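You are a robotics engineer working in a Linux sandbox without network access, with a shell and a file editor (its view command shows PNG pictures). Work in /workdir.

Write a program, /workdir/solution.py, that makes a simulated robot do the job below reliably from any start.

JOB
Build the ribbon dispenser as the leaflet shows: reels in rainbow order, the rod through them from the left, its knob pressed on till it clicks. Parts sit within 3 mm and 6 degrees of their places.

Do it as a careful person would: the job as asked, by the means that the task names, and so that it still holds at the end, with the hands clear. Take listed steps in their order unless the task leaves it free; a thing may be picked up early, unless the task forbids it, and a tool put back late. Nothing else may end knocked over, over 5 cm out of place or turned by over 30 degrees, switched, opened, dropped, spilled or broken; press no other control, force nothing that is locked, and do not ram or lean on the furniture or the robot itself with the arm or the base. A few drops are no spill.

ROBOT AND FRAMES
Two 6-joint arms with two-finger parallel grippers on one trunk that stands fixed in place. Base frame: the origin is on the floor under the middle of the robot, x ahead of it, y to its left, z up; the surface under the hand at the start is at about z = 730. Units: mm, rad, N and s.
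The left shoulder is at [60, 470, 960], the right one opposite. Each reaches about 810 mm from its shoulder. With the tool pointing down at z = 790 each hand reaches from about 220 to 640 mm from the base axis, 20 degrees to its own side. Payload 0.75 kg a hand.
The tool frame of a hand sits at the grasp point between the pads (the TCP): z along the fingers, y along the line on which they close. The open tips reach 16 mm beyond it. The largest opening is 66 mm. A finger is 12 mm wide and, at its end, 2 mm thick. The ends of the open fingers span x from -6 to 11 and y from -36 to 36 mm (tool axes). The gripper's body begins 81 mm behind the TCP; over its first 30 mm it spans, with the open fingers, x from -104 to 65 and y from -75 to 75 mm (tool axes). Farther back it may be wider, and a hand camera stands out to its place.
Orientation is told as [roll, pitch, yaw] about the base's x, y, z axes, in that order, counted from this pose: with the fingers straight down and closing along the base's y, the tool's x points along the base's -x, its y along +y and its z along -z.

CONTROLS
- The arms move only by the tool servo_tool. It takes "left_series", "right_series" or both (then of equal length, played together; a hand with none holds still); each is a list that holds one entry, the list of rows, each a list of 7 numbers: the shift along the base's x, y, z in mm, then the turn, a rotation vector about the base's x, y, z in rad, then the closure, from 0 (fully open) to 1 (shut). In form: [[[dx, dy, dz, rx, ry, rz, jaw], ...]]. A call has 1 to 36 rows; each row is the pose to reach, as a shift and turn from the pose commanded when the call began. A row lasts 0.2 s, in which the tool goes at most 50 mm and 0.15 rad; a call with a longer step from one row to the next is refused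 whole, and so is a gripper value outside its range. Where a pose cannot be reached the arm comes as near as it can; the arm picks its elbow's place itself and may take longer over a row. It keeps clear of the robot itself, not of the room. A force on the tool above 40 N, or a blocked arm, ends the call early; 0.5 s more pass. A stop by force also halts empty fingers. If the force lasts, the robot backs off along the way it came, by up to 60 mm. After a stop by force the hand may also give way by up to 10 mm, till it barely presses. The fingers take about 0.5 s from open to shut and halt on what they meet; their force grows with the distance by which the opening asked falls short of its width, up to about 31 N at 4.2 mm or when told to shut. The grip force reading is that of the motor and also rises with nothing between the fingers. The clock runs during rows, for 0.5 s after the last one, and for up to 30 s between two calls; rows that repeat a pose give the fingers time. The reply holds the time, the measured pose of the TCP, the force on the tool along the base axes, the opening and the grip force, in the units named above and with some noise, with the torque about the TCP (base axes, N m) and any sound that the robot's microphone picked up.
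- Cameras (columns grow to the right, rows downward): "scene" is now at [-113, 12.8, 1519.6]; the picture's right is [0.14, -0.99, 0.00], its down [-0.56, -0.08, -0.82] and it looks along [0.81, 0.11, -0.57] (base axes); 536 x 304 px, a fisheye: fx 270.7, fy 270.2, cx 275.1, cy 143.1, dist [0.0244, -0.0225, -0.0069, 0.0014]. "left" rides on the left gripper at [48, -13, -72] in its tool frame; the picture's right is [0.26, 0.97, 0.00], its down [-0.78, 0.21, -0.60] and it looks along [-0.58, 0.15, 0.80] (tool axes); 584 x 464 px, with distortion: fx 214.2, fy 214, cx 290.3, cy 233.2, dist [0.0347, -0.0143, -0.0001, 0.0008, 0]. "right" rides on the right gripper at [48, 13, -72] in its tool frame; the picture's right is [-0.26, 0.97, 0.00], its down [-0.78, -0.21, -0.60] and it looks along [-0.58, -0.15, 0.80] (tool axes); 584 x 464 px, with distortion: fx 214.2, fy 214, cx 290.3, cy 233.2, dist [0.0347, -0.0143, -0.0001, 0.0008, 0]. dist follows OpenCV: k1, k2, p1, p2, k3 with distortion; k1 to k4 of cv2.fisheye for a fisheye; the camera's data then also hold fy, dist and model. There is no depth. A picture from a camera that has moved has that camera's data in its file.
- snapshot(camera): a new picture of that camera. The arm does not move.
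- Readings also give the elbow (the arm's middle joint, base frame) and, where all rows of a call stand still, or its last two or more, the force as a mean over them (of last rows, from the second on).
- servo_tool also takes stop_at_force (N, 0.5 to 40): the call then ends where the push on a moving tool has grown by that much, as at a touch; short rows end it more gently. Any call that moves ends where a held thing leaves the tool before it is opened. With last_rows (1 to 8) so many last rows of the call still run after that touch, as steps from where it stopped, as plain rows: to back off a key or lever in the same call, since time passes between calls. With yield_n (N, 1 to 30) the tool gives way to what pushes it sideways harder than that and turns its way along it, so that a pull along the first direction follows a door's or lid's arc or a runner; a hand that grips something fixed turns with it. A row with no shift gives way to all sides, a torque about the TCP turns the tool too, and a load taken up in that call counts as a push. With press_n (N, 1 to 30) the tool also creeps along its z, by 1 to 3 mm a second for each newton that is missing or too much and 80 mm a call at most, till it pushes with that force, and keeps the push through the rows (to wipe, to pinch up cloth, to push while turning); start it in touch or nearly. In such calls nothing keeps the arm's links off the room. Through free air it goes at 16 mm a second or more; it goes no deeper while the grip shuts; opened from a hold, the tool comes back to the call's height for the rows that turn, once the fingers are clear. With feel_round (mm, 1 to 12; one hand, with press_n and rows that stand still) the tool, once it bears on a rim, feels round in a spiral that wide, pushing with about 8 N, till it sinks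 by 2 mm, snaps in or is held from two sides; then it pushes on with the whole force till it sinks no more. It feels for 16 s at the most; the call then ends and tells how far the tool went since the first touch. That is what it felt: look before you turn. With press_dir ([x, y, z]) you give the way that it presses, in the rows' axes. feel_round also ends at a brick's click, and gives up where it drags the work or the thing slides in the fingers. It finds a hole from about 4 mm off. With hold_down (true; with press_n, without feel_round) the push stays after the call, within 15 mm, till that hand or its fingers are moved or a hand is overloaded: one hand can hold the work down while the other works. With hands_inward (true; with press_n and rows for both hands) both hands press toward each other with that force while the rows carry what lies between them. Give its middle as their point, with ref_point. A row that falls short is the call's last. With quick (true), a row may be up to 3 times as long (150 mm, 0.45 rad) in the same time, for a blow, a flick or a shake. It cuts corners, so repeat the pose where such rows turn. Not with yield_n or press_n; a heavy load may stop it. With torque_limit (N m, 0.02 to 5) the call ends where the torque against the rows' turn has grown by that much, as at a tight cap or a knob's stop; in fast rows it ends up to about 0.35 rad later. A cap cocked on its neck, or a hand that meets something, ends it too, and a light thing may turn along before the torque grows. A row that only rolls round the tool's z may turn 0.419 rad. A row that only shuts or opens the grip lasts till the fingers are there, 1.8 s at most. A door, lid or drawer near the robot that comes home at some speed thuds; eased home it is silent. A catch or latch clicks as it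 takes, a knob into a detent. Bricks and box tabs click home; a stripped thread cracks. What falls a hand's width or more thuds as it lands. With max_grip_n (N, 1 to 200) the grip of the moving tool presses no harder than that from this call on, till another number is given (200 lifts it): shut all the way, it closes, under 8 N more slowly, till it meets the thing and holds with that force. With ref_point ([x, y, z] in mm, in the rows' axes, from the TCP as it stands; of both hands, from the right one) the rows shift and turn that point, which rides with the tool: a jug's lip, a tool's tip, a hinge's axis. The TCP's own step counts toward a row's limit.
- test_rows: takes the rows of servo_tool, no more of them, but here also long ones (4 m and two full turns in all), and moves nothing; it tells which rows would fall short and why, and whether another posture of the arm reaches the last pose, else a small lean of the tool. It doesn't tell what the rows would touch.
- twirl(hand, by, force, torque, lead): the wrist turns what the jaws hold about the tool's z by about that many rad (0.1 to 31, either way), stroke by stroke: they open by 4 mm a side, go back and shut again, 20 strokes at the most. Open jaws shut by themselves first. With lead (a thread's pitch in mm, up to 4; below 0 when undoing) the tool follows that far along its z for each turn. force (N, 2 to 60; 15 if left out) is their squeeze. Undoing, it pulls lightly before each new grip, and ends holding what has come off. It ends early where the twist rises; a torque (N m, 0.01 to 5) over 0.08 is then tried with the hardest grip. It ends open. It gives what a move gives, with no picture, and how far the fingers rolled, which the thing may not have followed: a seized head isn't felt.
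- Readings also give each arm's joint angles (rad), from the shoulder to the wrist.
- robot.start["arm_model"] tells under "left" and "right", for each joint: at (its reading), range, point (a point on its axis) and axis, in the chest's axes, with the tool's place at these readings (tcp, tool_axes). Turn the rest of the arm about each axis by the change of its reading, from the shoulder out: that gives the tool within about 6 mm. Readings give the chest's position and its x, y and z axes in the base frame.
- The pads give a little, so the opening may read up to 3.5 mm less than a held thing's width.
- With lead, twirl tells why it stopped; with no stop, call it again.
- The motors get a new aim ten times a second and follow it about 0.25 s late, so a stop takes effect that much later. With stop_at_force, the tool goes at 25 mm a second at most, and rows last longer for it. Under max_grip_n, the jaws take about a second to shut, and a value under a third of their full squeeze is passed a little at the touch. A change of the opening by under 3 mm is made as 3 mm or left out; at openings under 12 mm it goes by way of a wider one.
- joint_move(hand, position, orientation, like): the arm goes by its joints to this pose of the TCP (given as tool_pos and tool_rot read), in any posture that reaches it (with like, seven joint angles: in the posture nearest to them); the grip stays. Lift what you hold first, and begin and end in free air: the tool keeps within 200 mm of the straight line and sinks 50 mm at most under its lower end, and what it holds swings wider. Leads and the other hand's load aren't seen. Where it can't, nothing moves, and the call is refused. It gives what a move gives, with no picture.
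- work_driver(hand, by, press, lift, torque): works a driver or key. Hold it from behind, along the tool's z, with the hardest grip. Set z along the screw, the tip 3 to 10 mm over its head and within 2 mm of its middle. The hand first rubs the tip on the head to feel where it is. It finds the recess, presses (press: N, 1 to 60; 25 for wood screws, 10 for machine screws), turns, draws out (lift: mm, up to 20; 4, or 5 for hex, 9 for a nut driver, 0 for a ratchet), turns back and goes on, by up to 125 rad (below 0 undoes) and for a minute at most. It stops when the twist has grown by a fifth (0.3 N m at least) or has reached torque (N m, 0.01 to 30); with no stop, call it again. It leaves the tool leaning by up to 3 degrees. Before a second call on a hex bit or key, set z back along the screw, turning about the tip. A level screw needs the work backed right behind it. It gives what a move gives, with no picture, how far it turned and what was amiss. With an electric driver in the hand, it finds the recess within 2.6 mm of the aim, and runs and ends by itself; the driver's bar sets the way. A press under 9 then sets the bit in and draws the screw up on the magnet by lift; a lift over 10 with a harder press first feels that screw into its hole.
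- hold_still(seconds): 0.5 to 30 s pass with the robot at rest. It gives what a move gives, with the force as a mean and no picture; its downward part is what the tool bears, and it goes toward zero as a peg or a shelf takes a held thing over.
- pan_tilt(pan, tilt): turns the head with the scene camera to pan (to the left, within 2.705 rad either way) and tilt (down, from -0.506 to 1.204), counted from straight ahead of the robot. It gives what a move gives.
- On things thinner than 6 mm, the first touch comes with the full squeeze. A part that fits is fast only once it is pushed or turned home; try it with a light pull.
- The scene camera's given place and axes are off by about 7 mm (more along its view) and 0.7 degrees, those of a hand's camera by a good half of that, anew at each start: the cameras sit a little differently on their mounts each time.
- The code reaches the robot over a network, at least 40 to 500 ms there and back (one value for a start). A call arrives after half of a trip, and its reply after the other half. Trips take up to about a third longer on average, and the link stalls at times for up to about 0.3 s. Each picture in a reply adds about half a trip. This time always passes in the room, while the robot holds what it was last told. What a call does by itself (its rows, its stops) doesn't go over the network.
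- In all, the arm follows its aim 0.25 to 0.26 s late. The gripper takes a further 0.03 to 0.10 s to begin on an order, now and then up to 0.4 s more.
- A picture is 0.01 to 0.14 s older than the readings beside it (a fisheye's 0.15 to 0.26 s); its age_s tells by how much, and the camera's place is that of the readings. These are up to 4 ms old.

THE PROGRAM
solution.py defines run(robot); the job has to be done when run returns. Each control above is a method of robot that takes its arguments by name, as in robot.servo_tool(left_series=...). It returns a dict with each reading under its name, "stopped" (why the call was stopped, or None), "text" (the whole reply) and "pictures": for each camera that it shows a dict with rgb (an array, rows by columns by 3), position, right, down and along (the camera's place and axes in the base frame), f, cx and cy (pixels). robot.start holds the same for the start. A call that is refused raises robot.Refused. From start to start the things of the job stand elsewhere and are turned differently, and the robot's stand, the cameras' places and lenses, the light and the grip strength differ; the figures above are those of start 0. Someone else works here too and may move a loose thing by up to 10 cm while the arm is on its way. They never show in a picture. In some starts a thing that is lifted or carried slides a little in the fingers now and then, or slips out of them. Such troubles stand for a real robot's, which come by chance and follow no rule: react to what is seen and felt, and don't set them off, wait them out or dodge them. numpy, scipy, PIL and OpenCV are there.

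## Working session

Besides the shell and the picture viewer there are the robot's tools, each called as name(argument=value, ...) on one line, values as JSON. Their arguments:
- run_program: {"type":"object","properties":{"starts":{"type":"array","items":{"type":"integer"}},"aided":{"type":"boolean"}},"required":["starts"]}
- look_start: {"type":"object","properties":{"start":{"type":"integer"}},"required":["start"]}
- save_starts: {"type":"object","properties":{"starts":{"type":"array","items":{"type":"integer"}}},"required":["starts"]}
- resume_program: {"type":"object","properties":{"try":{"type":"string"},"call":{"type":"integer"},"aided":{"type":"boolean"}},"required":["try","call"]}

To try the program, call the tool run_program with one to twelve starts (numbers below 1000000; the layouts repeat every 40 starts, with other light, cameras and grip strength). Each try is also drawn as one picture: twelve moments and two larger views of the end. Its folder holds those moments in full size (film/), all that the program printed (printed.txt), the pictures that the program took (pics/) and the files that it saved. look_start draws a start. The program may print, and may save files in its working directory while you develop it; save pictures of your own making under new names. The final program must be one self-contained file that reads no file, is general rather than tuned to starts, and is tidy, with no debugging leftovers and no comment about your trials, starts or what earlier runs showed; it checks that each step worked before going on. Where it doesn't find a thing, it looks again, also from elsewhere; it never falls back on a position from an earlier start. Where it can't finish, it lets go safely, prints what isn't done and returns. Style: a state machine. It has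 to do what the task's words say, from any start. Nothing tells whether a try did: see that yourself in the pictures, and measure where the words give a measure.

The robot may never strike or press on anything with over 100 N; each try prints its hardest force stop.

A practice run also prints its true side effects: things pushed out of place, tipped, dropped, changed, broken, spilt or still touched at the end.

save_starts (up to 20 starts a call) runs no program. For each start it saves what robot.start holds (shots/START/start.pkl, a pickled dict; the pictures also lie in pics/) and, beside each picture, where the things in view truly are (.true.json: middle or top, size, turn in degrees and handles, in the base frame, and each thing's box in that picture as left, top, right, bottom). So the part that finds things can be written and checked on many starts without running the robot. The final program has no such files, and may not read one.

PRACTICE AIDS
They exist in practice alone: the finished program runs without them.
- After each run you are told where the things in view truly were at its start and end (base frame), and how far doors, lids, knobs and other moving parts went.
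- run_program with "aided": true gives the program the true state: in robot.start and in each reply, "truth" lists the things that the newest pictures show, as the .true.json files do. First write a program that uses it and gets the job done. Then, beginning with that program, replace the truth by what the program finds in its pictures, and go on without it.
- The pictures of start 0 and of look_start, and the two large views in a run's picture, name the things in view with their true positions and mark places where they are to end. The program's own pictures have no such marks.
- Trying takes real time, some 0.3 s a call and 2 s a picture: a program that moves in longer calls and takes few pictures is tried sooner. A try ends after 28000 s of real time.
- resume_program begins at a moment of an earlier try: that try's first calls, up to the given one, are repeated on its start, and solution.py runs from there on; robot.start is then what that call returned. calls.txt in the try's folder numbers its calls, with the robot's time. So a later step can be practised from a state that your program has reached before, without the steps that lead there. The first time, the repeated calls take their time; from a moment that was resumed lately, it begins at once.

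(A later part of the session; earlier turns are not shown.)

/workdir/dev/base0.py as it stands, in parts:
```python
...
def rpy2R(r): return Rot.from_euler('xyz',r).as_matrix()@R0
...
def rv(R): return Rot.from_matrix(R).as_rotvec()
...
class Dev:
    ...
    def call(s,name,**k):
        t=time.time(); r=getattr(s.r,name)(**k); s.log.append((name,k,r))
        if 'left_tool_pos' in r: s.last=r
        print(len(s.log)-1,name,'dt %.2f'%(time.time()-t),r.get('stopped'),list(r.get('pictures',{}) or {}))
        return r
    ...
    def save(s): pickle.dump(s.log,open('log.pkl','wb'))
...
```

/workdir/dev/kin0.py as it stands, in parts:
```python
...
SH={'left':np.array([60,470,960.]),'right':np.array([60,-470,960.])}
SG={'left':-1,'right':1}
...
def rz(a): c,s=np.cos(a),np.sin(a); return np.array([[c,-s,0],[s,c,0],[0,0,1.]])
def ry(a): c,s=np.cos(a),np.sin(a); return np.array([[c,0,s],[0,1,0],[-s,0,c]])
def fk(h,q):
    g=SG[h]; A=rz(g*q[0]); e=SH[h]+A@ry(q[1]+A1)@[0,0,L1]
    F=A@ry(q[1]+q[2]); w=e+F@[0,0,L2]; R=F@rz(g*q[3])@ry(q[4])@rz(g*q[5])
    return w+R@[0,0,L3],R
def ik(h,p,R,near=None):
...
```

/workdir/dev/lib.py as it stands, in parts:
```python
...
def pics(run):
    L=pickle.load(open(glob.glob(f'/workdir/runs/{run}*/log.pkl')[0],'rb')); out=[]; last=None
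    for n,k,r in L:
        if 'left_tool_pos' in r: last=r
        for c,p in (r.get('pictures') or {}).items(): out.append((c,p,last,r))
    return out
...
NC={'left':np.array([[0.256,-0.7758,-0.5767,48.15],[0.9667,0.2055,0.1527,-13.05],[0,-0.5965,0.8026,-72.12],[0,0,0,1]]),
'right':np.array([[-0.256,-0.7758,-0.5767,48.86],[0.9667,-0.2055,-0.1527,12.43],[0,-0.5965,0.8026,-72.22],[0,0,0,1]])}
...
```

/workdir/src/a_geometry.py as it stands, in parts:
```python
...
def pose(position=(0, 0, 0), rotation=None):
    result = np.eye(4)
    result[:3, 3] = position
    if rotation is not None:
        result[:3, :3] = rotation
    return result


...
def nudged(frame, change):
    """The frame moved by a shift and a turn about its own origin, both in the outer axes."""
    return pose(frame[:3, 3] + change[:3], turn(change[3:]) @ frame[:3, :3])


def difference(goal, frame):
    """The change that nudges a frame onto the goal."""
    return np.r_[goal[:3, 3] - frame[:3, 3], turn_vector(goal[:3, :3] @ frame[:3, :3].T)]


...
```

View /workdir/start0/pics/000_scene.png

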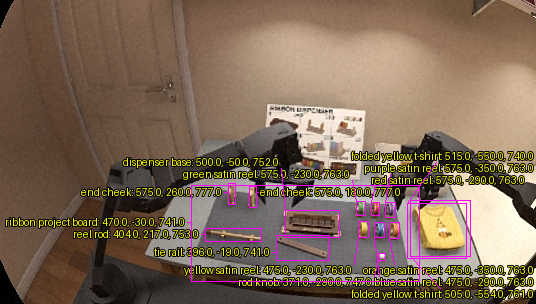

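View /workdir/start0/pics/000_left.png

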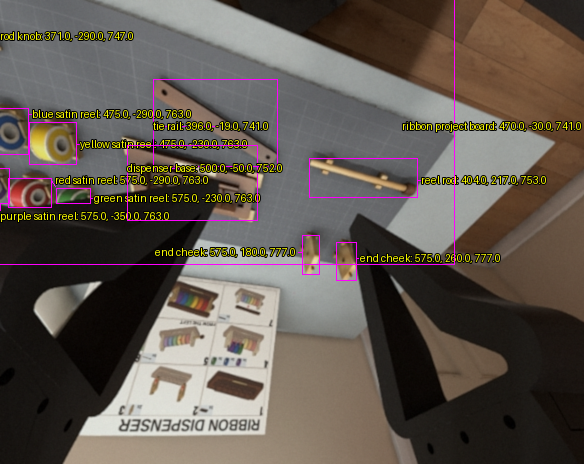

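```bash
cd /workdir; ls v runs/005_start23 runs/004_start0 shots/0 shots/0/pics; cat dev/fing.py; cat dev/loc0.py; python3 -c "
import pickle
s=pickle.load(open('shots/0/start.pkl','rb'))
print(s.keys()); print(s['arm_model']); print(s['text'])
"; cat shots/0/pics/*scene.true.json | head -c 3000
```

```text
runs/004_start0:
calls.txt
film
film.png
log.pkl
pics
printed.txt
solution.py

runs/005_start23:
calls.txt
film
film.png
log.pkl
pics
printed.txt
solution.py

shots/0:
pics
start.pkl

shots/0/pics:
000_left.json
000_left.png
000_left.true.json
000_right.json
000_right.png
000_right.true.json
000_scene.json
000_scene.png
000_scene.true.json

v:
a.png
b.png
from lib import *
from scipy.optimize import least_squares
# lines on the +y finger: start, end, a point on the darker side
LINES=[[(-5.0,0.1,15),(-23.5,6,-46),(0,3,-15)],[(-4.5,0,16),(4.5,0,16),(0,1,5)],[(5.2,2.3,15),(14,12,-25),(0,3,-10)],
 [(-1.2,2,-5),(-19,6.7,-53),(0,5,-40)],[(-18.5,6.85,-55.4),(-8,6.85,-55.4),(-10,5,-45)],[(2,6.85,-55.4),(12,6.85,-55.4),(5,7,-60)],
 [(2.5,2.9,-16),(8.3,5,-42),(12,4,-25)]]
LINES=np.array(LINES,float)
def samples(L,w):
    out=[]
    for s in(-1,1):
        for k,(a,b,c) in enumerate(L):
            n=max(6,int(np.linalg.norm(LINES[k,1]-LINES[k,0])/1.5)); t=(np.arange(n)+.5)/n; m=np.array([1,s,1]); o=np.array([0,s*w/2,0])
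            out.append(np.c_[(a+t[:,None]*(b-a))*m+o,np.tile(unit(b-a)*m,(n,1)),np.tile(c*m+o,(n,1)),np.full(n,k),t,np.full(n,s)])
    return np.vstack(out)
def traces(v,L,w,reach):
    S=samples(L,w); sp,nr,d=v.across(S[:,:3],S[:,3:6]); ok=v.shows(sp,d); 
    near=np.sign(v.pose[1,3])==S[:,11]
    ok&=~(near&(S[:,9]>=5)); S,sp,nr=S[ok],sp[ok],nr[ok]
    nr*=np.sign(((sp-v.project(S[:,6:9])[0])*nr).sum(1))[:,None]
    off,col=v.profiles(sp,nr,reach+3,2.5); g=col.mean(2); sl=2*gaussian_filter1d(g,1.8,axis=1,order=1,mode='nearest')
    pl,h=peaks(off,sl,0.6); rel=h/(g[:,1:-1]+8); dark=np.minimum(g[:,1:-1],np.roll(g,5,1)[:,1:-1])<75
    t=Traces(S[:,:3],sp,nr,pl,(np.abs(pl)<=reach)*dark*rel**2/(rel**2+.06**2)); t.S=S; return t
def fitcam(v,L,w,prior,reaches):
    for reach in reaches:
        t=traces(v,L,w,reach)
        def terms(f,width):
            v.pose=f; p=-v.pull(t.points,t.normals); return (np.c_[p,np.cross(t.points-f[:3,3],p)],*t.match(v,t.points,width))
        v.pose,C=solve(v.pose,prior,spread(3,.3),terms,reach)
    return t.match(v,t.points,1)[1].sum()
if __name__=='__main__':
    D=[]
    for s in range(40):
        st=pickle.load(open(f'/workdir/shots/{s}/start.pkl','rb'))
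        for h in NC: D.append((h,(s,h),View(st['pictures'][h]),66.))
    P=pics('006')
    for i in(3,4,5,9,10,11): D.append((P[i][0],(23,P[i][0]),View(P[i][1]),P[i][2][P[i][0]+'_gripper_width']))
    L=LINES.copy(); cams={}
    for h,k,v,w in D:
        if k in cams: continue
        best=None
        for d in [(0,0,0)]+list(itertools.product((-3,3),(-3,3),(0,))):
            v.pose=shifted(NC[h],d); sc=fitcam(v,L,w,NC[h],(14,8,4))
            if best is None or sc>best[0]: best=(sc,v.pose)
        cams[k]=best[1]
    keys=list(cams)
    for it,reach in enumerate((5,4,3,2,2,2)):
        N=len(keys)*6; H=np.zeros((N+len(L)*6,)*2); g=np.zeros(len(H)); scs=[]
        for h,k,v,w in D:
            v.pose=cams[k]; t=traces(v,L,w,reach); gap,wt=t.match(v,t.points,reach*.4); scs.append(t.match(v,t.points,1)[1].sum()); p=v.pull(t.points,t.normals)
            J=np.zeros((len(gap),len(H))); j=keys.index(k)*6; J[:,j:j+6]=np.c_[-p,np.cross(t.points-v.pose[:3,3],-p)]
            pm=p*np.c_[np.ones(len(p)),t.S[:,11],np.ones(len(p))]
            for r in range(len(p)):
                c=N+int(t.S[r,9])*6; J[r,c:c+3]=pm[r]*(1-t.S[r,10]); J[r,c+3:c+6]=pm[r]*t.S[r,10]
            H+=J.T@(J*wt[:,None]); g+=J.T@(gap*wt)
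        K=np.linalg.inv(spread(2.5,.25))
        for j,k in enumerate(keys): H[6*j:6*j+6,6*j:6*j+6]+=K; g[6*j:6*j+6]+=K@difference(NC[k[1]],cams[k])
        H[N:,N:]+=np.eye(len(L)*6)*.05; g[N:]+=.05*(LINES-L)[:,:2].ravel()
        x=np.linalg.solve(H,g)
        for j,k in enumerate(keys): cams[k]=nudged(cams[k],x[6*j:6*j+6])
        L[:,:2]+=x[N:].reshape(-1,2,3); print(np.percentile(scs,[0,10,50,90]))
    print(np.round(L[:,:2],2).tolist())
    for h in NC:
        E=np.array([difference(cams[k],NC[h]) for k in keys if k[1]==h])*[1,1,1,57,57,57]; print(h,E.mean(0),E.std(0),np.abs(E).max(0), difference(cams[(23,h)],NC[h])*[1,1,1,57,57,57])
    pickle.dump((L,cams),open('fing.pkl','wb'))
    ims=[]
    for i in(0,7,80,82,83,85):
        h,k,v,w=D[i]; v.pose=cams[k]; ims.append(overlay(v,[traces(v,L,w,2)],(0,0,584,320),1.2,.5))
    show('a',tile(ims,2))
from u import *
def tf(R=np.eye(3),p=(0,0,0)):
    T=np.eye(4);T[:3,:3]=R;T[:3,3]=p;return T
def seg(a,b,step=4):
    a=np.array(a,float);b=np.array(b,float);n=max(1,int(np.linalg.norm(b-a)/step)); t=(np.arange(n)+.5)/n
    return a+t[:,None]*(b-a),np.tile(unit(b-a),(n,1))
def cat(L): return np.vstack([l[0] for l in L]),np.vstack([l[1] for l in L])
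GX=np.arange(-170,111,20.); GY=np.arange(-320,361,20.)
grid=cat([seg((x,-320,0),(x,360,0),5) for x in GX]+[seg((-170,y,0),(110,y,0),5) for y in GY])
edge=cat([seg((130,-340,0),(130,380,0)),seg((-190,-340,0),(-190,380,0)),seg((-190,-340,0),(130,-340,0)),seg((-190,380,0),(130,380,0))])
def prof(p,T,X,D,R,img,tw=2.5):
    uv=proj(p,T,X); t=proj(p,T,X+D*.5)-uv; t/=np.linalg.norm(t,axis=1)[:,None]+1e-9; n=np.c_[-t[:,1],t[:,0]]
    s=np.arange(-R,R+.1,.5); a=np.linspace(-tw,tw,5)
    P=(uv[:,None,None]+s[None,:,None,None]*n[:,None,None]+a[None,None,:,None]*t[:,None,None]).astype(np.float32)
    v=cv2.remap(img,P[...,0].reshape(len(X),-1),P[...,1].reshape(len(X),-1),cv2.INTER_LINEAR).reshape(len(X),len(s),5,-1).mean(2)
    return uv,n,s,v
from scipy.ndimage import gaussian_filter1d as g1
def matmask(p):
    im=cv2.GaussianBlur(p['rgb'].astype(np.float32),(0,0),1.2); mx=im.max(2); mn=im.min(2)
    m=((mx-mn)/mx<0.17)&(mx>42)
    g=np.log(im.mean(2)+5); gg=np.hypot(cv2.Sobel(g,5,1,0),cv2.Sobel(g,5,0,1))/8
    m&=gg<0.045
    return cv2.erode(m.astype(np.uint8),np.ones((5,5),np.uint8))
def inview(p,T,X):
    Y=(X-T[:3,3])@T[:3,:3]; uv=proj(p,T,X)
    return (Y[:,2]>20)&(np.hypot(Y[:,0],Y[:,1])<1.85*Y[:,2])&(uv[:,0]>5)&(uv[:,0]<578)&(uv[:,1]>5)&(uv[:,1]<458),uv
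def step(T,d):
    T=T.copy(); T[:3,:3]=Rv(d[3:])@T[:3,:3]; T[:3,3]+=d[:3]; return T
def gridmeas(p,T,R,img,mm):
    X,D=grid; ok,uv=inview(p,T,X); X=X[ok];D=D[ok];uv=uv[ok]
    N=np.cross(D,[0,0,1.]); t=proj(p,T,X+D)-uv; t/=np.linalg.norm(t,axis=1)[:,None]; e=proj(p,T,X+N*2)-uv; gap=np.abs(t[:,0]*e[:,1]-t[:,1]*e[:,0])*10
    ok=(gap>7)&(mm[uv[:,1].astype(int),uv[:,0].astype(int)]>0); X=X[ok];D=D[ok];gap=gap[ok]
    uv,n,s,v=prof(p,T,X,D,R+3,img); r=-g1(v[...,0],2.2,axis=1,order=2)*4
    r[:,np.abs(s)>R]=-1; r[np.abs(s)[None]>gap[:,None]*.5]=-1
    k=np.clip(r.argmax(1),1,len(s)-2); i=np.arange(len(k)); a,b,c=r[i,k-1],r[i,k],r[i,k+1]
    off=s[k]+.25*(a-c)/(a-2*b+c-1e-9); ok=(b>0.006)&(a>-1)&(c>-1)
    return X[ok],D[ok],n[ok],(uv+off[:,None]*n)[ok],np.clip(b[ok]/0.02,0,1.5),len(X)
def fit(p,T,Rs=(9,6,4,3,2,2),img=None,mm=None):
    T0=T
    for R in Rs:
        X,D,n,m,w,tot=gridmeas(p,T,R,img,mm)
        if len(X)<20: return T,0,0
        for it in range(4):
            uv=proj(p,T,X); r=((m-uv)*n).sum(1)
            J=np.stack([((proj(p,step(T,e*h),X)-uv)*n).sum(1)/h for e,h in zip(np.eye(6),[.01]*3+[1e-4]*3)],1)
            W=w**2/(1+(r/(R*.2))**2)**2
            Pr=np.diag([1/8**2]*3+[1/.06**2]*3)*(R*.2)**2*5; d0=np.r_[T0[:3,3]-T[:3,3],rv(T0[:3,:3]@T[:3,:3].T)]
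            T=step(T,np.linalg.solve(J.T@(J*W[:,None])+Pr,J.T@(W*r)+Pr@d0))
    return T,(w*np.exp(-(r/.5)**2)).sum(),tot
def locate(p,T,n=25,seed=0):
    img=np.log(p['rgb'].astype(np.float32).mean(2)+8); mm=matmask(p); rng=np.random.default_rng(seed); res=[]
    for k in range(n):
        d=rng.normal(size=6)*[3,3,3,.03,.03,.03]*(k>0)
        T1,sc,tot=fit(p,step(T,d),img=img,mm=mm); res.append((sc,tot,T1))
    res.sort(key=lambda x:-x[0]); return res
if __name__=='__main__':
    O=np.array([400,0,736.]); out={}
    for i,(c,p,last,_) in enumerate(pics('005_start23')):
        if c=='scene': continue
        T=camT(p); T[:3,3]-=O; res=locate(p,T,12); sc,tot,T1=res[0]
        d=T1[:3,3]-T[:3,3]; T1[:2,3]-=np.round(d[:2]/20)*20; d=T1[:3,3]-T[:3,3]
        out[i]=T1
        Rt=rpy2R(last[c+'_tool_rot'])
        print(i,c,int(sc),tot,[int(r[0]) for r in res[1:4]],d,np.degrees(rv(T1[:3,:3]@T[:3,:3].T)),'tool',np.degrees(Rt.T@rv(T1[:3,:3]@T[:3,:3].T)))
    pickle.dump(out,open('loc5.pkl','wb'))
dict_keys(['stopped', 'text', 't', 'left_tool_pos', 'left_tool_rot', 'left_force', 'left_ft_torque', 'left_gripper_width', 'left_finger_force', 'left_joint angles', 'left_elbow', 'right_tool_pos', 'right_tool_rot', 'right_force', 'right_ft_torque', 'right_gripper_width', 'right_finger_force', 'right_joint angles', 'right_elbow', 'chest position', 'chest axes', 'head pan, tilt', 'pictures', 'arm_model'])
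{'left': {'at': [0.96342, 0.55763, 0.00017, 0.90216, 0.00209, 1.70152, 0.95819], 'range': [[-3.05433, 3.05433], [-1.81514, 1.22173], [0.0, 0.0], [0.03491, 3.10669], [-3.05433, 3.05433], [-1.8326, 2.19911], [-3.05433, 3.05433]], 'point': [[60.0, 470.0, -48.0], [60.0, 470.0, 0.0], [60.0, 470.0, 0.0], [179.4, 298.2, 223.1], [292.9, 135.0, 245.2], [349.6, 53.3, 256.3], [348.3, 54.9, 151.6]], 'axis': [[0.0, 0.0, -1.0], [0.8211, 0.5708, 0.0], [0.0, 0.0, 0.0], [0.8211, 0.5708, 0.0], [-0.5672, 0.8161, -0.1108], [0.8213, 0.5706, -0.0022], [0.013, -0.0149, 0.9998]], 'slides': [False, False, False, False, False, False, False], 'tcp': [347.1, 56.3, 56.6], 'tool_axes': [[-0.9999, 0.0046, 0.0123], [0.0048, 0.9999, 0.0149], [-0.0122, 0.0149, -0.9998]]}, 'right': {'at': [0.53058, 0.0185, 0.0, 1.71671, 0.00209, 1.41948, 0.53163], 'range': [[-3.05433, 3.05433], [-1.81514, 1.22173], [0.0, 0.0], [0.03491, 3.10669], [-3.05433, 3.05433], [-1.8326, 2.19911], [-3.05433, 3.05433]], 'point': [[60.0, -470.0, -48.1], [60.0, -470.0, 0.0], [60.0, -470.0, 0.0], [116.1, -437.1, 298.8], [286.3, -337.2, 266.1], [371.4, -287.3, 249.8], [370.1, -287.8, 145.0]], 'axis': [[0.0, 0.0, 1.0], [-0.506, 0.8625, 0.0], [0.0, 0.0, 0.0], [-0.506, 0.8625, 0.0], [0.8509, 0.4992, -0.1636], [-0.5057, 0.8627, 0.002], [-0.0123, -0.0048, -0.9999]], 'slides': [False, False, False, False, False, False, False], 'tcp': [369.0, -288.3, 50.0], 'tool_axes': [[-0.9999, 0.0023, 0.0115], [0.0023, 1.0, -0.0049], [-0.0115, -0.0048, -0.9999]]}}
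t: 0.0
left_tool_pos: [347.0, 56.4, 1016.6]
left_tool_rot: [0.016, 0.012, -0.004]
left_force: [-0.4, -0.1, -0.1]
left_ft_torque: [-0.03, 0.0, -0.04]
left_gripper_width: 66.0
left_finger_force: 0.1
left_joint angles: [0.963, 0.557, 0.0, 0.902, 0.002, 1.702, 0.958]
left_elbow: [179.0, 298.0, 1183.0]
right_tool_pos: [369.0, -288.1, 1010.0]
right_tool_rot: [-0.005, 0.012, -0.002]
right_force: [-0.5, -0.1, 0.3]
right_ft_torque: [-0.04, 0.03, -0.01]
right_gripper_width: 66.0
right_finger_force: 0.0
right_joint angles: [0.531, 0.019, 0.0, 1.717, 0.002, 1.419, 0.532]
right_elbow: [115.9, -437.0, 1259.0]
chest position: [0.1, -0.0, 960.1]
chest axes: [[1.0, 0.0004, 0.0], [-0.0004, 1.0, 0.0], [0.0, 0.0, 1.0]]
head pan, tilt: [0.134, 0.606]
{"time_s": 0.0, "things": [{"name": "end cheek", "centre": [575.0, 260.0, 777.0], "size": [10.0, 54.0, 83.0], "yaw": -90.0, "tilt": 0, "foot_top_z": [736.0, 819.0], "box": [228, 183, 235, 204]}, {"name": "end cheek", "centre": [575.0, 180.0, 777.0], "size": [10.0, 54.0, 83.0], "yaw": -90.0, "tilt": 0, "foot_top_z": [736.0, 819.0], "box": [249, 186, 256, 207]}, {"name": "red satin reel", "centre": [575.0, -290.0, 763.0], "size": [50.0, 50.0, 18.0], "yaw": 9.0, "tilt": 90, "foot_top_z": [738.0, 788.0], "box": [371, 202, 379, 215]}, {"name": "orange satin reel", "centre": [475.0, -350.0, 763.0], "size": [50.0, 50.0, 18.0], "yaw": 10.0, "tilt": 90, "foot_top_z": [738.0, 788.0], "box": [389, 222, 399, 238]}, {"name": "yellow satin reel", "centre": [475.0, -230.0, 763.0], "size": [50.0, 50.0, 18.0], "yaw": 15.0, "tilt": 90, "foot_top_z": [738.0, 788.0], "box": [358, 221, 368, 237]}, {"name": "green satin reel", "centre": [575.0, -230.0, 763.0], "size": [50.0, 50.0, 18.0], "yaw": 11.0, "tilt": 90, "foot_top_z": [738.0, 788.0], "box": [356, 201, 365, 215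]}, {"name": "blue satin reel", "centre": [475.0, -290.0, 763.0], "size": [50.0, 50.0, 18.0], "yaw": 12.0, "tilt": 90, "foot_top_z": [738.0, 788.0], "box": [374, 222, 384, 237]}, {"name": "purple satin reel", "centre": [575.0, -350.0, 763.0], "size": [50.0, 50.0, 18.0], "yaw": 7.0, "tilt": 90, "foot_top_z": [738.0, 788.0], "box": [385, 202, 395, 217]}, {"name": "reel rod", "centre": [404.0, 217.0, 753.0], "size": [22.0, 22.0, 194.0], "yaw": 0.0, "tilt": 90, "foot_top_z": [739.0, 766.0], "box": [205, 228, 261, 241]}, {"name": "tie rail", "centre": [396.0, -19.0, 741.0], "size": [176.0, 22.0, 10.0], "yaw": 73.0, "tilt": 0, "foot_top_z": [736.0, 746.0], "box": [276, 235, 329, 260]}, {"name": "rod knob", "centre": [371.0, -290.0, 747.0], "size": [22.0, 22.0, 19.0], "yaw": 180.0, "tilt": 90, "foot_top_z": [735.0, 759.0], "box": [378, 253, 385, 260]}, {"name": "ribbon project board", "centre": [470.0, -30.0, 741.0], "size": [720.0, 320.0, 23.0], "yaw": -90.0, "tilt": 0, "foot_top_z": [730.0, 753.0], "box": [191, 185, 419, 281]}, {"name": "dispenser base", "centre": [500.0, -50.0, 752.0], "size": [190.0, 84.0, 32.0], "yaw": -90.0, "tilt": 0, "foot_top_z": [736.0, 768.0], "box": [285, 210, 339, 237]}, {"name": "folded yellow t-shirt", "centre": [505.0, -554.0, 761.0], "size": [189.0, 229.0, 21.0], "yaw": -89.0, "tilt": 0, "foot_top_z": [751.0, 772.0], "box": [410, 200, 470, 256]}, {"name": "folded yellow t-shirt", "centre": [515.0, -550.0, 740.0], "size": [189.0, 229.0, 21.0], "yaw": -91.0, "tilt": 0, "foot_top_z": [728.0, 752.0], "box": [407, 203, 466, 258]}]}
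```

```bash
cd /workdir/dev; cat ex3.py; cat > em.py <<'E'
from lib import *
import kin0 as K
from scipy.optimize import least_squares
P=pics('005'); loc=pickle.load(open('loc5b.pkl','rb'))
O=np.array([400,0,736.])
def frames(h,q):
    g=K.SG[h]; A=K.rz(g*q[0]); s=K.SH[h]; e=s+A@K.ry(q[1]+K.A1)@[0,0,K.L1]
    F=A@K.ry(q[1]+q[2]); w=e+F@[0,0,K.L2]; G=F@K.rz(g*q[3]); R=G@K.ry(q[4])@K.rz(g*q[5]); t=w+R@[0,0,K.L3]
    ax=np.array([g*Z,A[:,1],A[:,1],g*F[:,2],G[:,1],g*R[:,2]]); pt=np.array([s,s,e,w,w,w])
    return pose(t,R),ax,pt
def torque(h,q):
    T,ax,pt=frames(h,q); s,e,w=pt[0],pt[2],pt[3]
    ms=[(1.2,(s+e)/2,2),(1.0,(e+w)/2,3),(.5,w,4),(.9,w+T[:3,2]*95,6)]
    return np.array([sum(m*np.cross(c-pt[j],-Z)@ax[j] for m,c,n in ms if j<n) for j in range(6)])*9.81e-3
for h in('left','right'):
    idx=[i for i in loc if P[i][0]==h]
    Q=np.array([np.delete(P[i][2][h+'_joint angles'],2) for i in idx])
    Q2=[]
    for i,q in zip(idx,Q):
        r=P[i][2]; Q2.append(K.ik(h,np.array(r[h+'_tool_pos']),Rotation.from_euler('xyz',r[h+'_tool_rot']).as_matrix()@np.diag([-1,1,-1.]),q))
    Q2=np.array(Q2); print(h,len(idx),'ik-q',np.abs(Q2-Q).mean(0)*1e3)
    tq=np.array([torque(h,q) for q in Q]); dq=np.sign(np.diff(Q,axis=0,prepend=Q[:1]))
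    for name,use in(('offs',[]),('sag',[0]),('sag+sign',[0,1]),('sag+dir',[0,2]),('all',[0,1,2]),('all+scale',[0,1,2,3])):
        def res(x,show=False):
            out=[]
            for k,i in enumerate(idx):
                f=[tq[k]*.003,np.tanh(tq[k]/.05)*.005,dq[k]*.005,(Q[k]-Q.mean(0))*.01]
                q=Q[k]+x[12:18]*.02+sum(f[u]*x[18+6*n:24+6*n] for n,u in enumerate(use))
                T=nudged(pose(-O),x[:6]*[3,3,3,.003,.003,.003])@frames(h,q)[0]@nudged(NC[h],x[6:12]*[2.5,2.5,2.5,.004,.004,.004])
                out.append(difference(loc[i],T))
            out=np.array(out)*[1,1,1,57.3,57.3,57.3]
            if show: return out
            return np.r_[(out/[.5,.5,.5,.15,.15,.15]).ravel(),x]
        s=least_squares(res,np.zeros(18+6*len(use)),loss='soft_l1'); r=res(s.x,True)
        print(name,'rms',np.sqrt((r**2).mean(0)),'med',np.median(np.abs(r),0)); print('   ',s.x.reshape(-1,6).round(1).tolist())
E
python3 em.py
```

```text
def run(robot):
    d=Dev(robot)
    try:
        for h,y in(('left',250),('right',-250)):
            d.go(h,np.array([400,y,930.]),rpy2R((0,-0.9,0)))
            for j in(0,0.25,0.5,0.75,1,0):
                d.go(h,d.cmd[h][0],d.cmd[h][1],jaw=j,hold=3); d.snap(h)
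        # the right camera looks at the left hand
        d.go('left',np.array([380,110,900.]),R0)
        p,R=look('right',np.array([380,-75,935.]),[380,-75+100,935+12])
        d.go('right',p-[0,60,0],R); d.go('right',p,R)
        for yaw in(0,0.8,1.57,2.3,0,-0.8,-1.57):
            d.go('left',np.array([380,70,900.]),rpy2R((0,0,yaw))); d.snap('right'); d.snap('left'); d.snap('scene')
        d.go('right',p-[0,160,0],R); d.go('right',np.array([400,-250,900.]),R0); 
        d.go('left',np.array([450,130,850.]),rpy2R((0,-0.5,0)))
        p=d.cmd['left'][0].copy(); R=d.cmd['left'][1]
        for ax in range(3):
            for s in [2,4,6,8,10,8,6,4,2,0,-2,-4,-6,-8,-4,0]:
                d.go('left',p+np.eye(3)[ax]*s,R,hold=0)
        d.call('hold_still',seconds=2); print(d.meas('left')[0]-p)
    finally: d.save()
left 32 ik-q [0.68 0.62 0.88 1.11 1.21 1.68]
offs rms [0.26 0.31 0.29 0.08 0.1  0.07] med [0.15 0.22 0.22 0.05 0.06 0.05]
    [[-3.2, -0.4, 0.0, -0.5, 0.9, 0.6], [0.1, 0.9, -0.3, 0.4, -0.9, 0.1], [-0.4, -0.1, -0.1, 1.4, -1.8, -2.5]]
sag rms [0.25 0.31 0.29 0.07 0.09 0.06] med [0.14 0.19 0.23 0.05 0.04 0.04]
    [[-3.2, -0.2, 0.1, -0.4, 0.9, 0.6], [0.1, 0.9, -0.3, 0.5, -0.9, 0.1], [-0.4, 0.1, -0.2, 1.4, -1.8, -2.5], [0.0, -0.1, 0.1, -0.2, -1.1, 0.0]]
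sag+sign rms [0.25 0.29 0.29 0.08 0.08 0.06] med [0.15 0.17 0.23 0.04 0.05 0.04]
    [[-3.3, -0.2, -0.0, -0.4, 1.0, 0.6], [0.1, 0.9, -0.3, 0.5, -0.8, 0.1], [-0.4, 0.0, -0.2, 1.4, -1.8, -2.5], [0.0, -0.1, 0.1, 0.0, -0.1, 0.0], [-0.0, 0.0, -0.1, -0.1, -0.3, 0.0]]
sag+dir rms [0.24 0.3  0.29 0.07 0.08 0.06] med [0.14 0.19 0.23 0.04 0.03 0.04]
    [[-3.3, -0.2, 0.0, -0.4, 1.0, 0.6], [0.1, 0.9, -0.3, 0.5, -0.9, 0.1], [-0.4, 0.0, -0.2, 1.4, -1.8, -2.5], [-0.0, -0.1, 0.1, 0.1, -0.8, 0.0], [0.0, 0.1, 0.0, 0.1, 0.1, 0.1]]
all rms [0.23 0.28 0.29 0.07 0.08 0.06] med [0.13 0.18 0.24 0.05 0.04 0.04]
    [[-3.4, -0.2, -0.0, -0.4, 1.0, 0.6], [0.1, 0.9, -0.4, 0.5, -0.8, 0.1], [-0.4, 0.0, -0.2, 1.4, -1.8, -2.5], [-0.0, -0.1, 0.2, 0.0, -0.1, 0.0], [0.0, 0.0, -0.1, -0.0, -0.2, -0.0], [0.0, 0.1, 0.0, 0.1, 0.0, 0.1]]
all+scale rms [0.23 0.28 0.28 0.07 0.08 0.05] med [0.1  0.22 0.24 0.04 0.04 0.03]
    [[-3.4, -0.1, -0.0, -0.3, 1.1, 0.6], [0.1, 0.9, -0.4, 0.5, -0.8, 0.1], [-0.4, 0.2, -0.3, 1.4, -1.8, -2.5], [0.0, -0.2, 0.2, 0.1, -0.1, 0.0], [0.0, 0.0, -0.1, -0.0, -0.2, 0.0], [0.0, 0.0, -0.0, 0.1, 0.0, 0.1], [-0.1, 0.4, -0.0, 0.0, -0.0, 0.0]]
right 39 ik-q [0.59 0.6  0.88 1.22 0.99 1.45]
offs rms [0.41 0.31 0.28 0.06 0.11 0.06] med [0.25 0.23 0.24 0.05 0.06 0.04]
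    [[1.1, -0.5, -0.2, -0.3, -0.7, 0.3], [1.4, -0.0, -0.2, -1.4, 0.5, 0.1], [-0.3, 0.2, -0.2, 0.8, 0.6, 0.5]]
sag rms [0.4  0.31 0.28 0.06 0.1  0.06] med [0.24 0.24 0.24 0.05 0.06 0.03]
    [[1.0, -0.6, -0.3, -0.3, -0.6, 0.3], [1.4, -0.0, -0.2, -1.4, 0.6, 0.1], [-0.3, 0.1, -0.2, 0.8, 0.6, 0.5], [0.0, 0.0, 0.0, -0.7, -0.2, 0.0]]
sag+sign rms [0.41 0.31 0.28 0.06 0.1  0.06] med [0.24 0.24 0.23 0.04 0.06 0.03]
    [[1.0, -0.6, -0.4, -0.4, -0.5, 0.3], [1.4, -0.0, -0.2, -1.4, 0.6, 0.1], [-0.3, 0.1, -0.2, 0.8, 0.6, 0.5], [-0.0, 0.0, -0.0, -0.1, -0.5, -0.0], [-0.0, 0.0, -0.0, -0.1, 0.1, 0.0]]
sag+dir rms [0.4  0.3  0.28 0.06 0.1  0.06] med [0.25 0.26 0.22 0.05 0.05 0.03]
    [[1.0, -0.6, -0.4, -0.3, -0.6, 0.3], [1.4, -0.0, -0.3, -1.4, 0.6, 0.1], [-0.3, 0.1, -0.2, 0.8, 0.6, 0.5], [-0.0, 0.0, 0.0, -0.5, -0.3, 0.0], [-0.0, -0.0, -0.0, 0.0, -0.0, -0.1]]
all rms [0.41 0.3  0.28 0.06 0.1  0.06] med [0.25 0.26 0.22 0.05 0.06 0.03]
    [[1.0, -0.6, -0.4, -0.4, -0.5, 0.3], [1.4, -0.0, -0.3, -1.4, 0.6, 0.1], [-0.3, 0.1, -0.2, 0.8, 0.6, 0.5], [-0.0, 0.0, -0.0, -0.1, -0.6, -0.0], [-0.0, 0.0, -0.0, -0.2, 0.1, -0.0], [-0.0, -0.0, -0.0, -0.0, -0.0, -0.0]]
all+scale rms [0.35 0.25 0.29 0.05 0.1  0.07] med [0.21 0.18 0.22 0.04 0.06 0.03]
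    [[0.8, -0.8, -0.4, -0.5, -0.3, 0.2], [1.4, -0.0, -0.4, -1.4, 0.6, 0.1], [-0.3, 0.3, -0.2, 0.8, 0.6, 0.6], [0.0, -0.1, -0.0, -0.1, -0.6, 0.0], [0.0, 0.1, -0.1, -0.1, 0.1, 0.0], [0.0, -0.0, -0.1, -0.0, -0.0, -0.1], [-0.5, 0.2, -0.0, 0.1, 0.0, -0.0]]
```

```bash
cd /workdir/dev; cat >> em.py <<'E'
    use=[]; s=least_squares(res,np.zeros(18),loss='soft_l1'); C=np.linalg.inv(s.jac.T@s.jac); print('sd',np.sqrt(np.diag(C)).reshape(-1,6))
    print('mount he',s.x[6:9]*2.5,np.degrees(s.x[9:12]*.004))
    L,cams=pickle.load(open('fing.pkl','rb')); print('mount fingers',difference(cams[(23,h)],NC[h])*[1,1,1,57,57,57])
    E=np.array([difference(frames(h,Q[k])[0]@NC[h],pose(O)@loc[i]) for k,i in enumerate(idx)])*[1,1,1,57,57,57]; print(E[::4]); print(Q.min(0),Q.max(0))
E
sed -i "s/for name,use in(('offs',\[\]),.*/for name,use in(('offs',[]),):/" em.py; python3 em.py
```

```text
left 32 ik-q [0.68 0.62 0.88 1.11 1.21 1.68]
offs rms [0.26 0.31 0.29 0.08 0.1  0.07] med [0.15 0.22 0.22 0.05 0.06 0.05]
    [[-3.2, -0.4, 0.0, -0.5, 0.9, 0.6], [0.1, 0.9, -0.3, 0.4, -0.9, 0.1], [-0.4, -0.1, -0.1, 1.4, -1.8, -2.5]]
sd [[0.75 0.41 0.28 0.44 0.51 1.2 ]
 [0.06 0.09 0.16 0.16 0.16 1.01]
 [0.18 0.11 0.07 0.05 0.05 0.21]]
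mount he [ 0.31  2.21 -0.73] [ 0.1  -0.2   0.03]
mount fingers [ 0.04  1.89  0.21  0.15 -0.09 -0.38]
[[ 4.01 -2.33 -2.44  3.03  0.16  2.1 ]
 [ 7.07 -0.49 -1.64  1.49 -0.62  2.21]
 [ 0.09 -0.54 -1.26  2.24  1.26  1.35]
 [-3.34  0.1  -1.03  2.21  2.11  0.2 ]
 [ 9.02 -0.52 -0.46  1.27 -0.73  1.73]
 [ 8.88  4.95  0.75  2.23 -0.99  1.22]
 [ 2.94 -2.17  0.35  3.51  1.25  0.64]
 [-3.3  -2.55  0.35  0.31  2.59 -0.29]]
[ 0.09 -0.18  0.86 -1.09  0.31 -2.35] [1.13 0.97 2.75 1.09 1.46 2.71]
right 39 ik-q [0.59 0.6  0.88 1.22 0.99 1.45]
offs rms [0.41 0.31 0.28 0.06 0.11 0.06] med [0.25 0.23 0.24 0.05 0.06 0.04]
    [[1.1, -0.5, -0.2, -0.3, -0.7, 0.3], [1.4, -0.0, -0.2, -1.4, 0.5, 0.1], [-0.3, 0.2, -0.2, 0.8, 0.6, 0.5]]
sd [[0.65 0.49 0.3  0.52 0.48 1.02]
 [0.06 0.1  0.15 0.15 0.14 0.99]
 [0.16 0.12 0.07 0.05 0.05 0.21]]
mount he [ 3.58 -0.05 -0.44] [-0.33  0.12  0.03]
mount fingers [ 3.2  -0.56  0.43 -0.35  0.34 -0.29]
[[ 3.9  -0.59 -1.83 -0.7  -0.84  0.98]
 [-0.16  4.96  0.06  0.21 -1.29  1.16]
 [-0.    2.39  2.69 -0.32 -0.78  1.45]
 [ 1.82  0.48 -0.44 -0.32 -1.03  1.41]
 [-1.89 -1.24  1.97  0.   -0.32  1.26]
 [ 1.02  1.1   1.51 -0.47 -0.36  1.74]
 [-3.11 -2.    0.33  0.15 -0.62  1.67]
 [-0.66 -1.05  1.78  0.06 -0.31  1.67]
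 [-0.83  1.6   2.16 -0.27 -0.52  1.68]
 [-1.41  3.87  1.05 -0.22 -1.54  0.96]]
[ 0.49 -0.02  0.85 -1.16  0.36 -2.05] [1.18 0.97 2.49 1.11 1.77 2.74]
```

```bash
cd /workdir/dev; cat > fr.py <<'E'
from lib import *
import kin0 as K
exec(open('em.py').read().split("for h in('left'")[0].split("O=np.array([400,0,736.])")[1])
R0=np.diag([-1,1,-1.])
for run in('004','005','006'):
  L=pickle.load(open(glob.glob(f'/workdir/runs/{run}*/log.pkl')[0],'rb')); st=L[0][2]
  for h in('left','right'):
    cmd=pose(st[h+'_tool_pos'],Rotation.from_euler('xyz',st[h+'_tool_rot']).as_matrix()@R0); qp=np.delete(st[h+'_joint angles'],2); rows=[]
    for n,k,r in L[1:]:
        if n!='servo_tool' or h+'_series' not in k: continue
        ser=k[h+'_series'][0]
        if 'out of reach' in r['text']: break
        q=np.delete(r[h+'_joint angles'],2); c2=nudged(cmd,np.array(ser[-1][:6])); qc=K.ik(h,c2[:3,3],c2[:3,:3],q)
        if qc is None: break
        mv=[x for x in ser if x[:6]!=ser[-1][:6]]; c1=nudged(cmd,np.array(mv[-1][:6])) if mv else cmd
        q1=K.ik(h,c1[:3,3],c1[:3,:3],q); cmd=c2
        if q1 is None: continue
        rows.append(np.r_[qc-q,q-qp,qc-q1,torque(h,q)]); qp=q
    A=np.array(rows); print(run,h,len(A))
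    if len(A)<8: continue
    for j in range(6):
        ok=(np.abs(A[:,6+j])>.003)&(np.sign(A[:,6+j])==np.sign(A[:,12+j]))
        if ok.sum()<5: continue
        M=np.c_[np.sign(A[ok,6+j]),np.ones(ok.sum()),A[ok,18+j]-A[ok,18+j].mean()]; x=np.linalg.lstsq(M,A[ok,j],rcond=1e-4)[0]; r=A[ok,j]-M@x
        print('  J',j+1,ok.sum(),'d,b,a',x*1e3,'tau',A[ok,18+j].mean().round(1),'res',(r.std()*1e3).round(1))
    if run=='006' and h=='left': print((A[-48:,:12]*1e3).round(0).astype(int))
E
python3 fr.py
```

```text
004 left 6
004 right 4
005 left 95
  J 1 28 d,b,a [1.21 2.1  0.  ] tau 0.0 res 7.1
  J 2 88 d,b,a [14.78  1.66 -3.38] tau 8.8 res 8.1
  J 3 88 d,b,a [ 4.86 -1.25 -1.67] tau 4.6 res 12.3
  J 4 61 d,b,a [ 5.41 -5.92  7.5 ] tau 0.0 res 20.9
  J 5 88 d,b,a [  3.81 -11.62  20.47] tau -0.0 res 16.7
  J 6 70 d,b,a [ 3.44  6.66 -0.  ] tau 0.0 res 19.9
005 right 68
  J 1 21 d,b,a [0.3  0.39 0.  ] tau 0.0 res 5.6
  J 2 64 d,b,a [15.23 -7.26 -3.98] tau 10.4 res 7.6
  J 3 64 d,b,a [ 5.95 -4.36  4.18] tau 4.9 res 13.6
  J 4 42 d,b,a [ 4.72 -1.31 44.08] tau 0.0 res 10.5
  J 5 64 d,b,a [ 3.27 -5.29 31.9 ] tau 0.0 res 12.8
  J 6 51 d,b,a [-0.69  4.5   0.  ] tau -0.0 res 11.2
006 left 11
  J 6 5 d,b,a [1.55 0.7  0.  ] tau 0.0 res 9.6
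[[   -2    -2     6   -10     3    17   -44  -332   946 -1372  -801  1044]
 [   -2    -2     6    -9     3    17     0     0     0    -1     0     0]
 [    2     0     3    -3    11    17    -4    -2     3    -6    -8     0]
 [    2     0    -1     7    11     3     0     0     4   -10     0    14]
 [    2     0    -1    -5    11    19     0     0     0    12     0   -16]
 [    2     0    -1     2    11    15     0     0     0    -7     0     4]
 [    2     0    -1    11    11     3     0     0     0    -9     0    12]
 [   -4    20   -27    -2    15    -1   -26   459  -883  1397   588 -1129]
 [    2    16   -28    -2    18     8    46   112  -185     0    75    43]
 [   -5     7   -10    16     1    -9     7     9   -18   -18    17   817]
 [   -6    -3     7    23   -20    -7     1    10   -17    -7    21   768]]
006 right 7
```

```bash
cd /workdir/dev; cat > ex4.py <<'E'
def run(robot):
    d=Dev(robot); out=[]; H=('left','right')
    Q=lambda h:np.delete(d.last[h+'_joint angles'],2)
    qc={h:ik(h,*d.cmd[h],Q(h)) for h in H}
    def play(paths,tag):
        k={}
        for h,path in paths.items():
            p0,R0_=d.cmd[h]; rows=[]
            for q in path:
                p,R=fk(h,q); rows.append([*map(float,p-p0),*map(float,rv(R@R0_.T)),0.])
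            k[h+'_series']=[rows]; d.cmd[h]=[p,R]; qc[h]=np.array(q)
        r=robot.servo_tool(**k); d.last=r; d.log.append(('servo_tool',k,r)); note(tag)
    def note(tag): out.append((tag,d.last['t'],[qc[h].copy() for h in H],[Q(h) for h in H],[d.last[h+'_force'] for h in H]))
    def to(goal,n,tag,ease=True):
        s=np.arange(1,n+1)/n
        if ease: s=s*s*(3-2*s)
        play({h:[qc[h]+(goal[h]-qc[h])*u for u in s] for h in H},tag)
    try:
        note('start')
        for name,goal in(('A',{'left':ik('left',np.array([480,200,900.]),rpy2R((0,-0.6,0))),'right':ik('right',np.array([480,-200,900.]),rpy2R((0,-0.6,0)))}),
                         ('B',{'left':ik('left',np.array([380,330,880.]),rpy2R((0,0,0))),'right':ik('right',np.array([380,-330,880.]),rpy2R((0,0,0)))})):
            to({h:goal[h]-.06 for h in H},20,name+'go')
            to(goal,8,name+'in')
            d.last=robot.hold_still(seconds=3); note('wait')
            for st,n in((.002,6),(-.005,12),(.005,12)):
                for i in range(n): to({h:qc[h]+st for h in H},1,name+'%+d'%(st*1e3))
            for st in(-.08,.08,-.08,.08):
                to({h:qc[h]+st for h in H},4,name+'fast%+d'%(st*1e3),False)
                to({h:qc[h]+st/8 for h in H},2,name+'then',False)
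            for st in(0,.003,.003,-.003,-.01,.004):
                c={h:qc[h]+st for h in H}; amp=np.linspace(.03,0,15)*(-1)**np.arange(15)
                play({h:[c[h]+a for a in amp] for h in H},name+'dith%+d'%(st*1e3))
        for h,y in(('left',250),('right',-250)):
            for p,rot in(([430,y,930],[0,-.4,.3]),([400,y,900],[0,0,0])):
                t=d.last['t']; r=d.call('joint_move',hand=h,position=p,orientation=rot); print(r['t']-t,r['text'][:200])
                d.cmd[h]=[np.array(p,float),rpy2R(rot)]; qc[h]=ik(h,*d.cmd[h],Q(h)); note('jm')
        for st in(.06,-.06,.06): to({h:qc[h]+st for h in H},8,'after%+d'%(st*1e3))
    finally: d.save(); pickle.dump(out,open('out.pkl','wb'))
E
cat base0.py kin0.py ex4.py > ../solution.py
```

```text
(no output)
```

run_program(starts=[0,7], aided=true)

```text
start 0: the program crashed; ended at 47 s after 42 calls; force stops 0; side effects: none; picture: runs/007_start0/film.png
truly, at the start (base frame, mm): end cheek middle [575.0, 260.0, 777.0], turned -90.0 degrees; end cheek middle [575.0, 180.0, 777.0], turned -90.0 degrees; red satin reel middle [575.0, -290.0, 763.0], turned 9.0 degrees; orange satin reel middle [475.0, -350.0, 763.0], turned 10.0 degrees; yellow satin reel middle [475.0, -230.0, 763.0], turned 15.0 degrees; green satin reel middle [575.0, -230.0, 763.0], turned 11.0 degrees; blue satin reel middle [475.0, -290.0, 763.0], turned 12.0 degrees; purple satin reel middle [575.0, -350.0, 763.0], turned 7.0 degrees; reel rod middle [404.0, 217.0, 753.0], turned 0.0 degrees; tie rail middle [396.0, -19.0, 741.0], turned 73.0 degrees; rod knob middle [371.0, -290.0, 747.0], turned 180.0 degrees; ribbon project board middle [470.0, -30.0, 741.0], turned -90.0 degrees; dispenser base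 middle [500.0, -50.0, 752.0], turned -90.0 degrees; folded yellow t-shirt middle [505.0, -554.0, 761.0], turned -89.0 degrees; folded yellow t-shirt middle [515.0, -550.0, 740.0], turned -91.0 degrees
truly, at the end (base frame, mm): end cheek middle [575.0, 260.0, 777.0], turned -90.0 degrees; end cheek middle [575.0, 180.0, 777.0], turned -90.0 degrees; red satin reel middle [575.0, -290.0, 763.0], turned 9.0 degrees; orange satin reel middle [475.0, -350.0, 763.0], turned 10.0 degrees; yellow satin reel middle [475.0, -230.0, 763.0], turned 15.0 degrees; green satin reel middle [575.0, -230.0, 763.0], turned 11.0 degrees; blue satin reel middle [475.0, -290.0, 763.0], turned 12.0 degrees; purple satin reel middle [575.0, -350.0, 763.0], turned 7.0 degrees; reel rod middle [404.0, 217.0, 753.0], turned 0.0 degrees; tie rail middle [396.0, -19.0, 741.0], turned 73.0 degrees; rod knob middle [371.0, -290.0, 747.0], turned 180.0 degrees; dispenser base middle [500.0, -50.0, 752.0], turned -90.0 degrees; ribbon project board middle [470.0, -30.0, 741.0], turned -90.0 degrees; folded yellow t-shirt middle [505.0, -554.0, 761.0], turned -89.0 degrees; folded yellow t-shirt middle [515.0, -550.0, 740.0], turned -91.0 degrees; dispenser leaflet middle [857.0, -41.0, 863.0], turned -88.0 degrees
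Traceback (most recent call last):
  File "solution.py", line 96, in run
    play({h:[c[h]+a for a in amp] for h in H},name+'dith%+d'%(st*1e3))
    ~~~~^^^^^^^^^^^^^^^^^^^^^^^^^^^^^^^^^^^^^^^^^^^^^^^^^^^^^^^^^^^^^^
  File "solution.py", line 76, in play
    r=robot.servo_tool(**k); d.last=r; d.log.append(('servo_tool',k,r)); note(tag)
Refused: row 2 steps farther than a row can; nothing moved

start 7: the program crashed; ended at 45 s after 42 calls; force stops 0; side effects: none; picture: runs/007_start7/film.png
truly, at the start (base frame, mm): end cheek middle [575.0, 260.0, 777.0], turned -90.0 degrees; end cheek middle [575.0, 180.0, 777.0], turned -90.0 degrees; red satin reel middle [575.0, -290.0, 763.0], turned 9.0 degrees; orange satin reel middle [475.0, -350.0, 763.0], turned 10.0 degrees; yellow satin reel middle [475.0, -230.0, 763.0], turned 15.0 degrees; green satin reel middle [575.0, -230.0, 763.0], turned 11.0 degrees; blue satin reel middle [475.0, -290.0, 763.0], turned 12.0 degrees; purple satin reel middle [575.0, -350.0, 763.0], turned 7.0 degrees; reel rod middle [404.0, 217.0, 753.0], turned 0.0 degrees; tie rail middle [416.0, -117.0, 741.0], turned -95.0 degrees; rod knob middle [371.0, -290.0, 747.0], turned 180.0 degrees; ribbon project board middle [470.0, -30.0, 741.0], turned -90.0 degrees; dispenser base middle [500.0, -50.0, 752.0], turned -90.0 degrees; folded yellow t-shirt middle [505.0, -554.0, 761.0], turned -89.0 degrees; folded yellow t-shirt middle [515.0, -550.0, 740.0], turned -91.0 degrees
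truly, at the end (base frame, mm): end cheek middle [575.0, 260.0, 777.0], turned -90.0 degrees; end cheek middle [575.0, 180.0, 777.0], turned -90.0 degrees; red satin reel middle [575.0, -290.0, 763.0], turned 9.0 degrees; orange satin reel middle [475.0, -350.0, 763.0], turned 10.0 degrees; yellow satin reel middle [475.0, -230.0, 763.0], turned 15.0 degrees; green satin reel middle [575.0, -230.0, 763.0], turned 11.0 degrees; blue satin reel middle [475.0, -290.0, 763.0], turned 12.0 degrees; purple satin reel middle [575.0, -350.0, 763.0], turned 7.0 degrees; reel rod middle [404.0, 217.0, 753.0], turned 0.0 degrees; tie rail middle [416.0, -117.0, 741.0], turned -95.0 degrees; dispenser base middle [500.0, -50.0, 752.0], turned -90.0 degrees; ribbon project board middle [470.0, -30.0, 741.0], turned -90.0 degrees; folded yellow t-shirt middle [505.0, -554.0, 761.0], turned -89.0 degrees; folded yellow t-shirt middle [515.0, -550.0, 740.0], turned -91.0 degrees; dispenser leaflet middle [823.0, 3.0, 863.0], turned -97.0 degrees
Traceback (most recent call last):
  File "solution.py", line 96, in run
    play({h:[c[h]+a for a in amp] for h in H},name+'dith%+d'%(st*1e3))
    ~~~~^^^^^^^^^^^^^^^^^^^^^^^^^^^^^^^^^^^^^^^^^^^^^^^^^^^^^^^^^^^^^^
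  File "solution.py", line 76, in play
    r=robot.servo_tool(**k); d.last=r; d.log.append(('servo_tool',k,r)); note(tag)
Refused: row 2 steps farther than a row can; nothing moved
```

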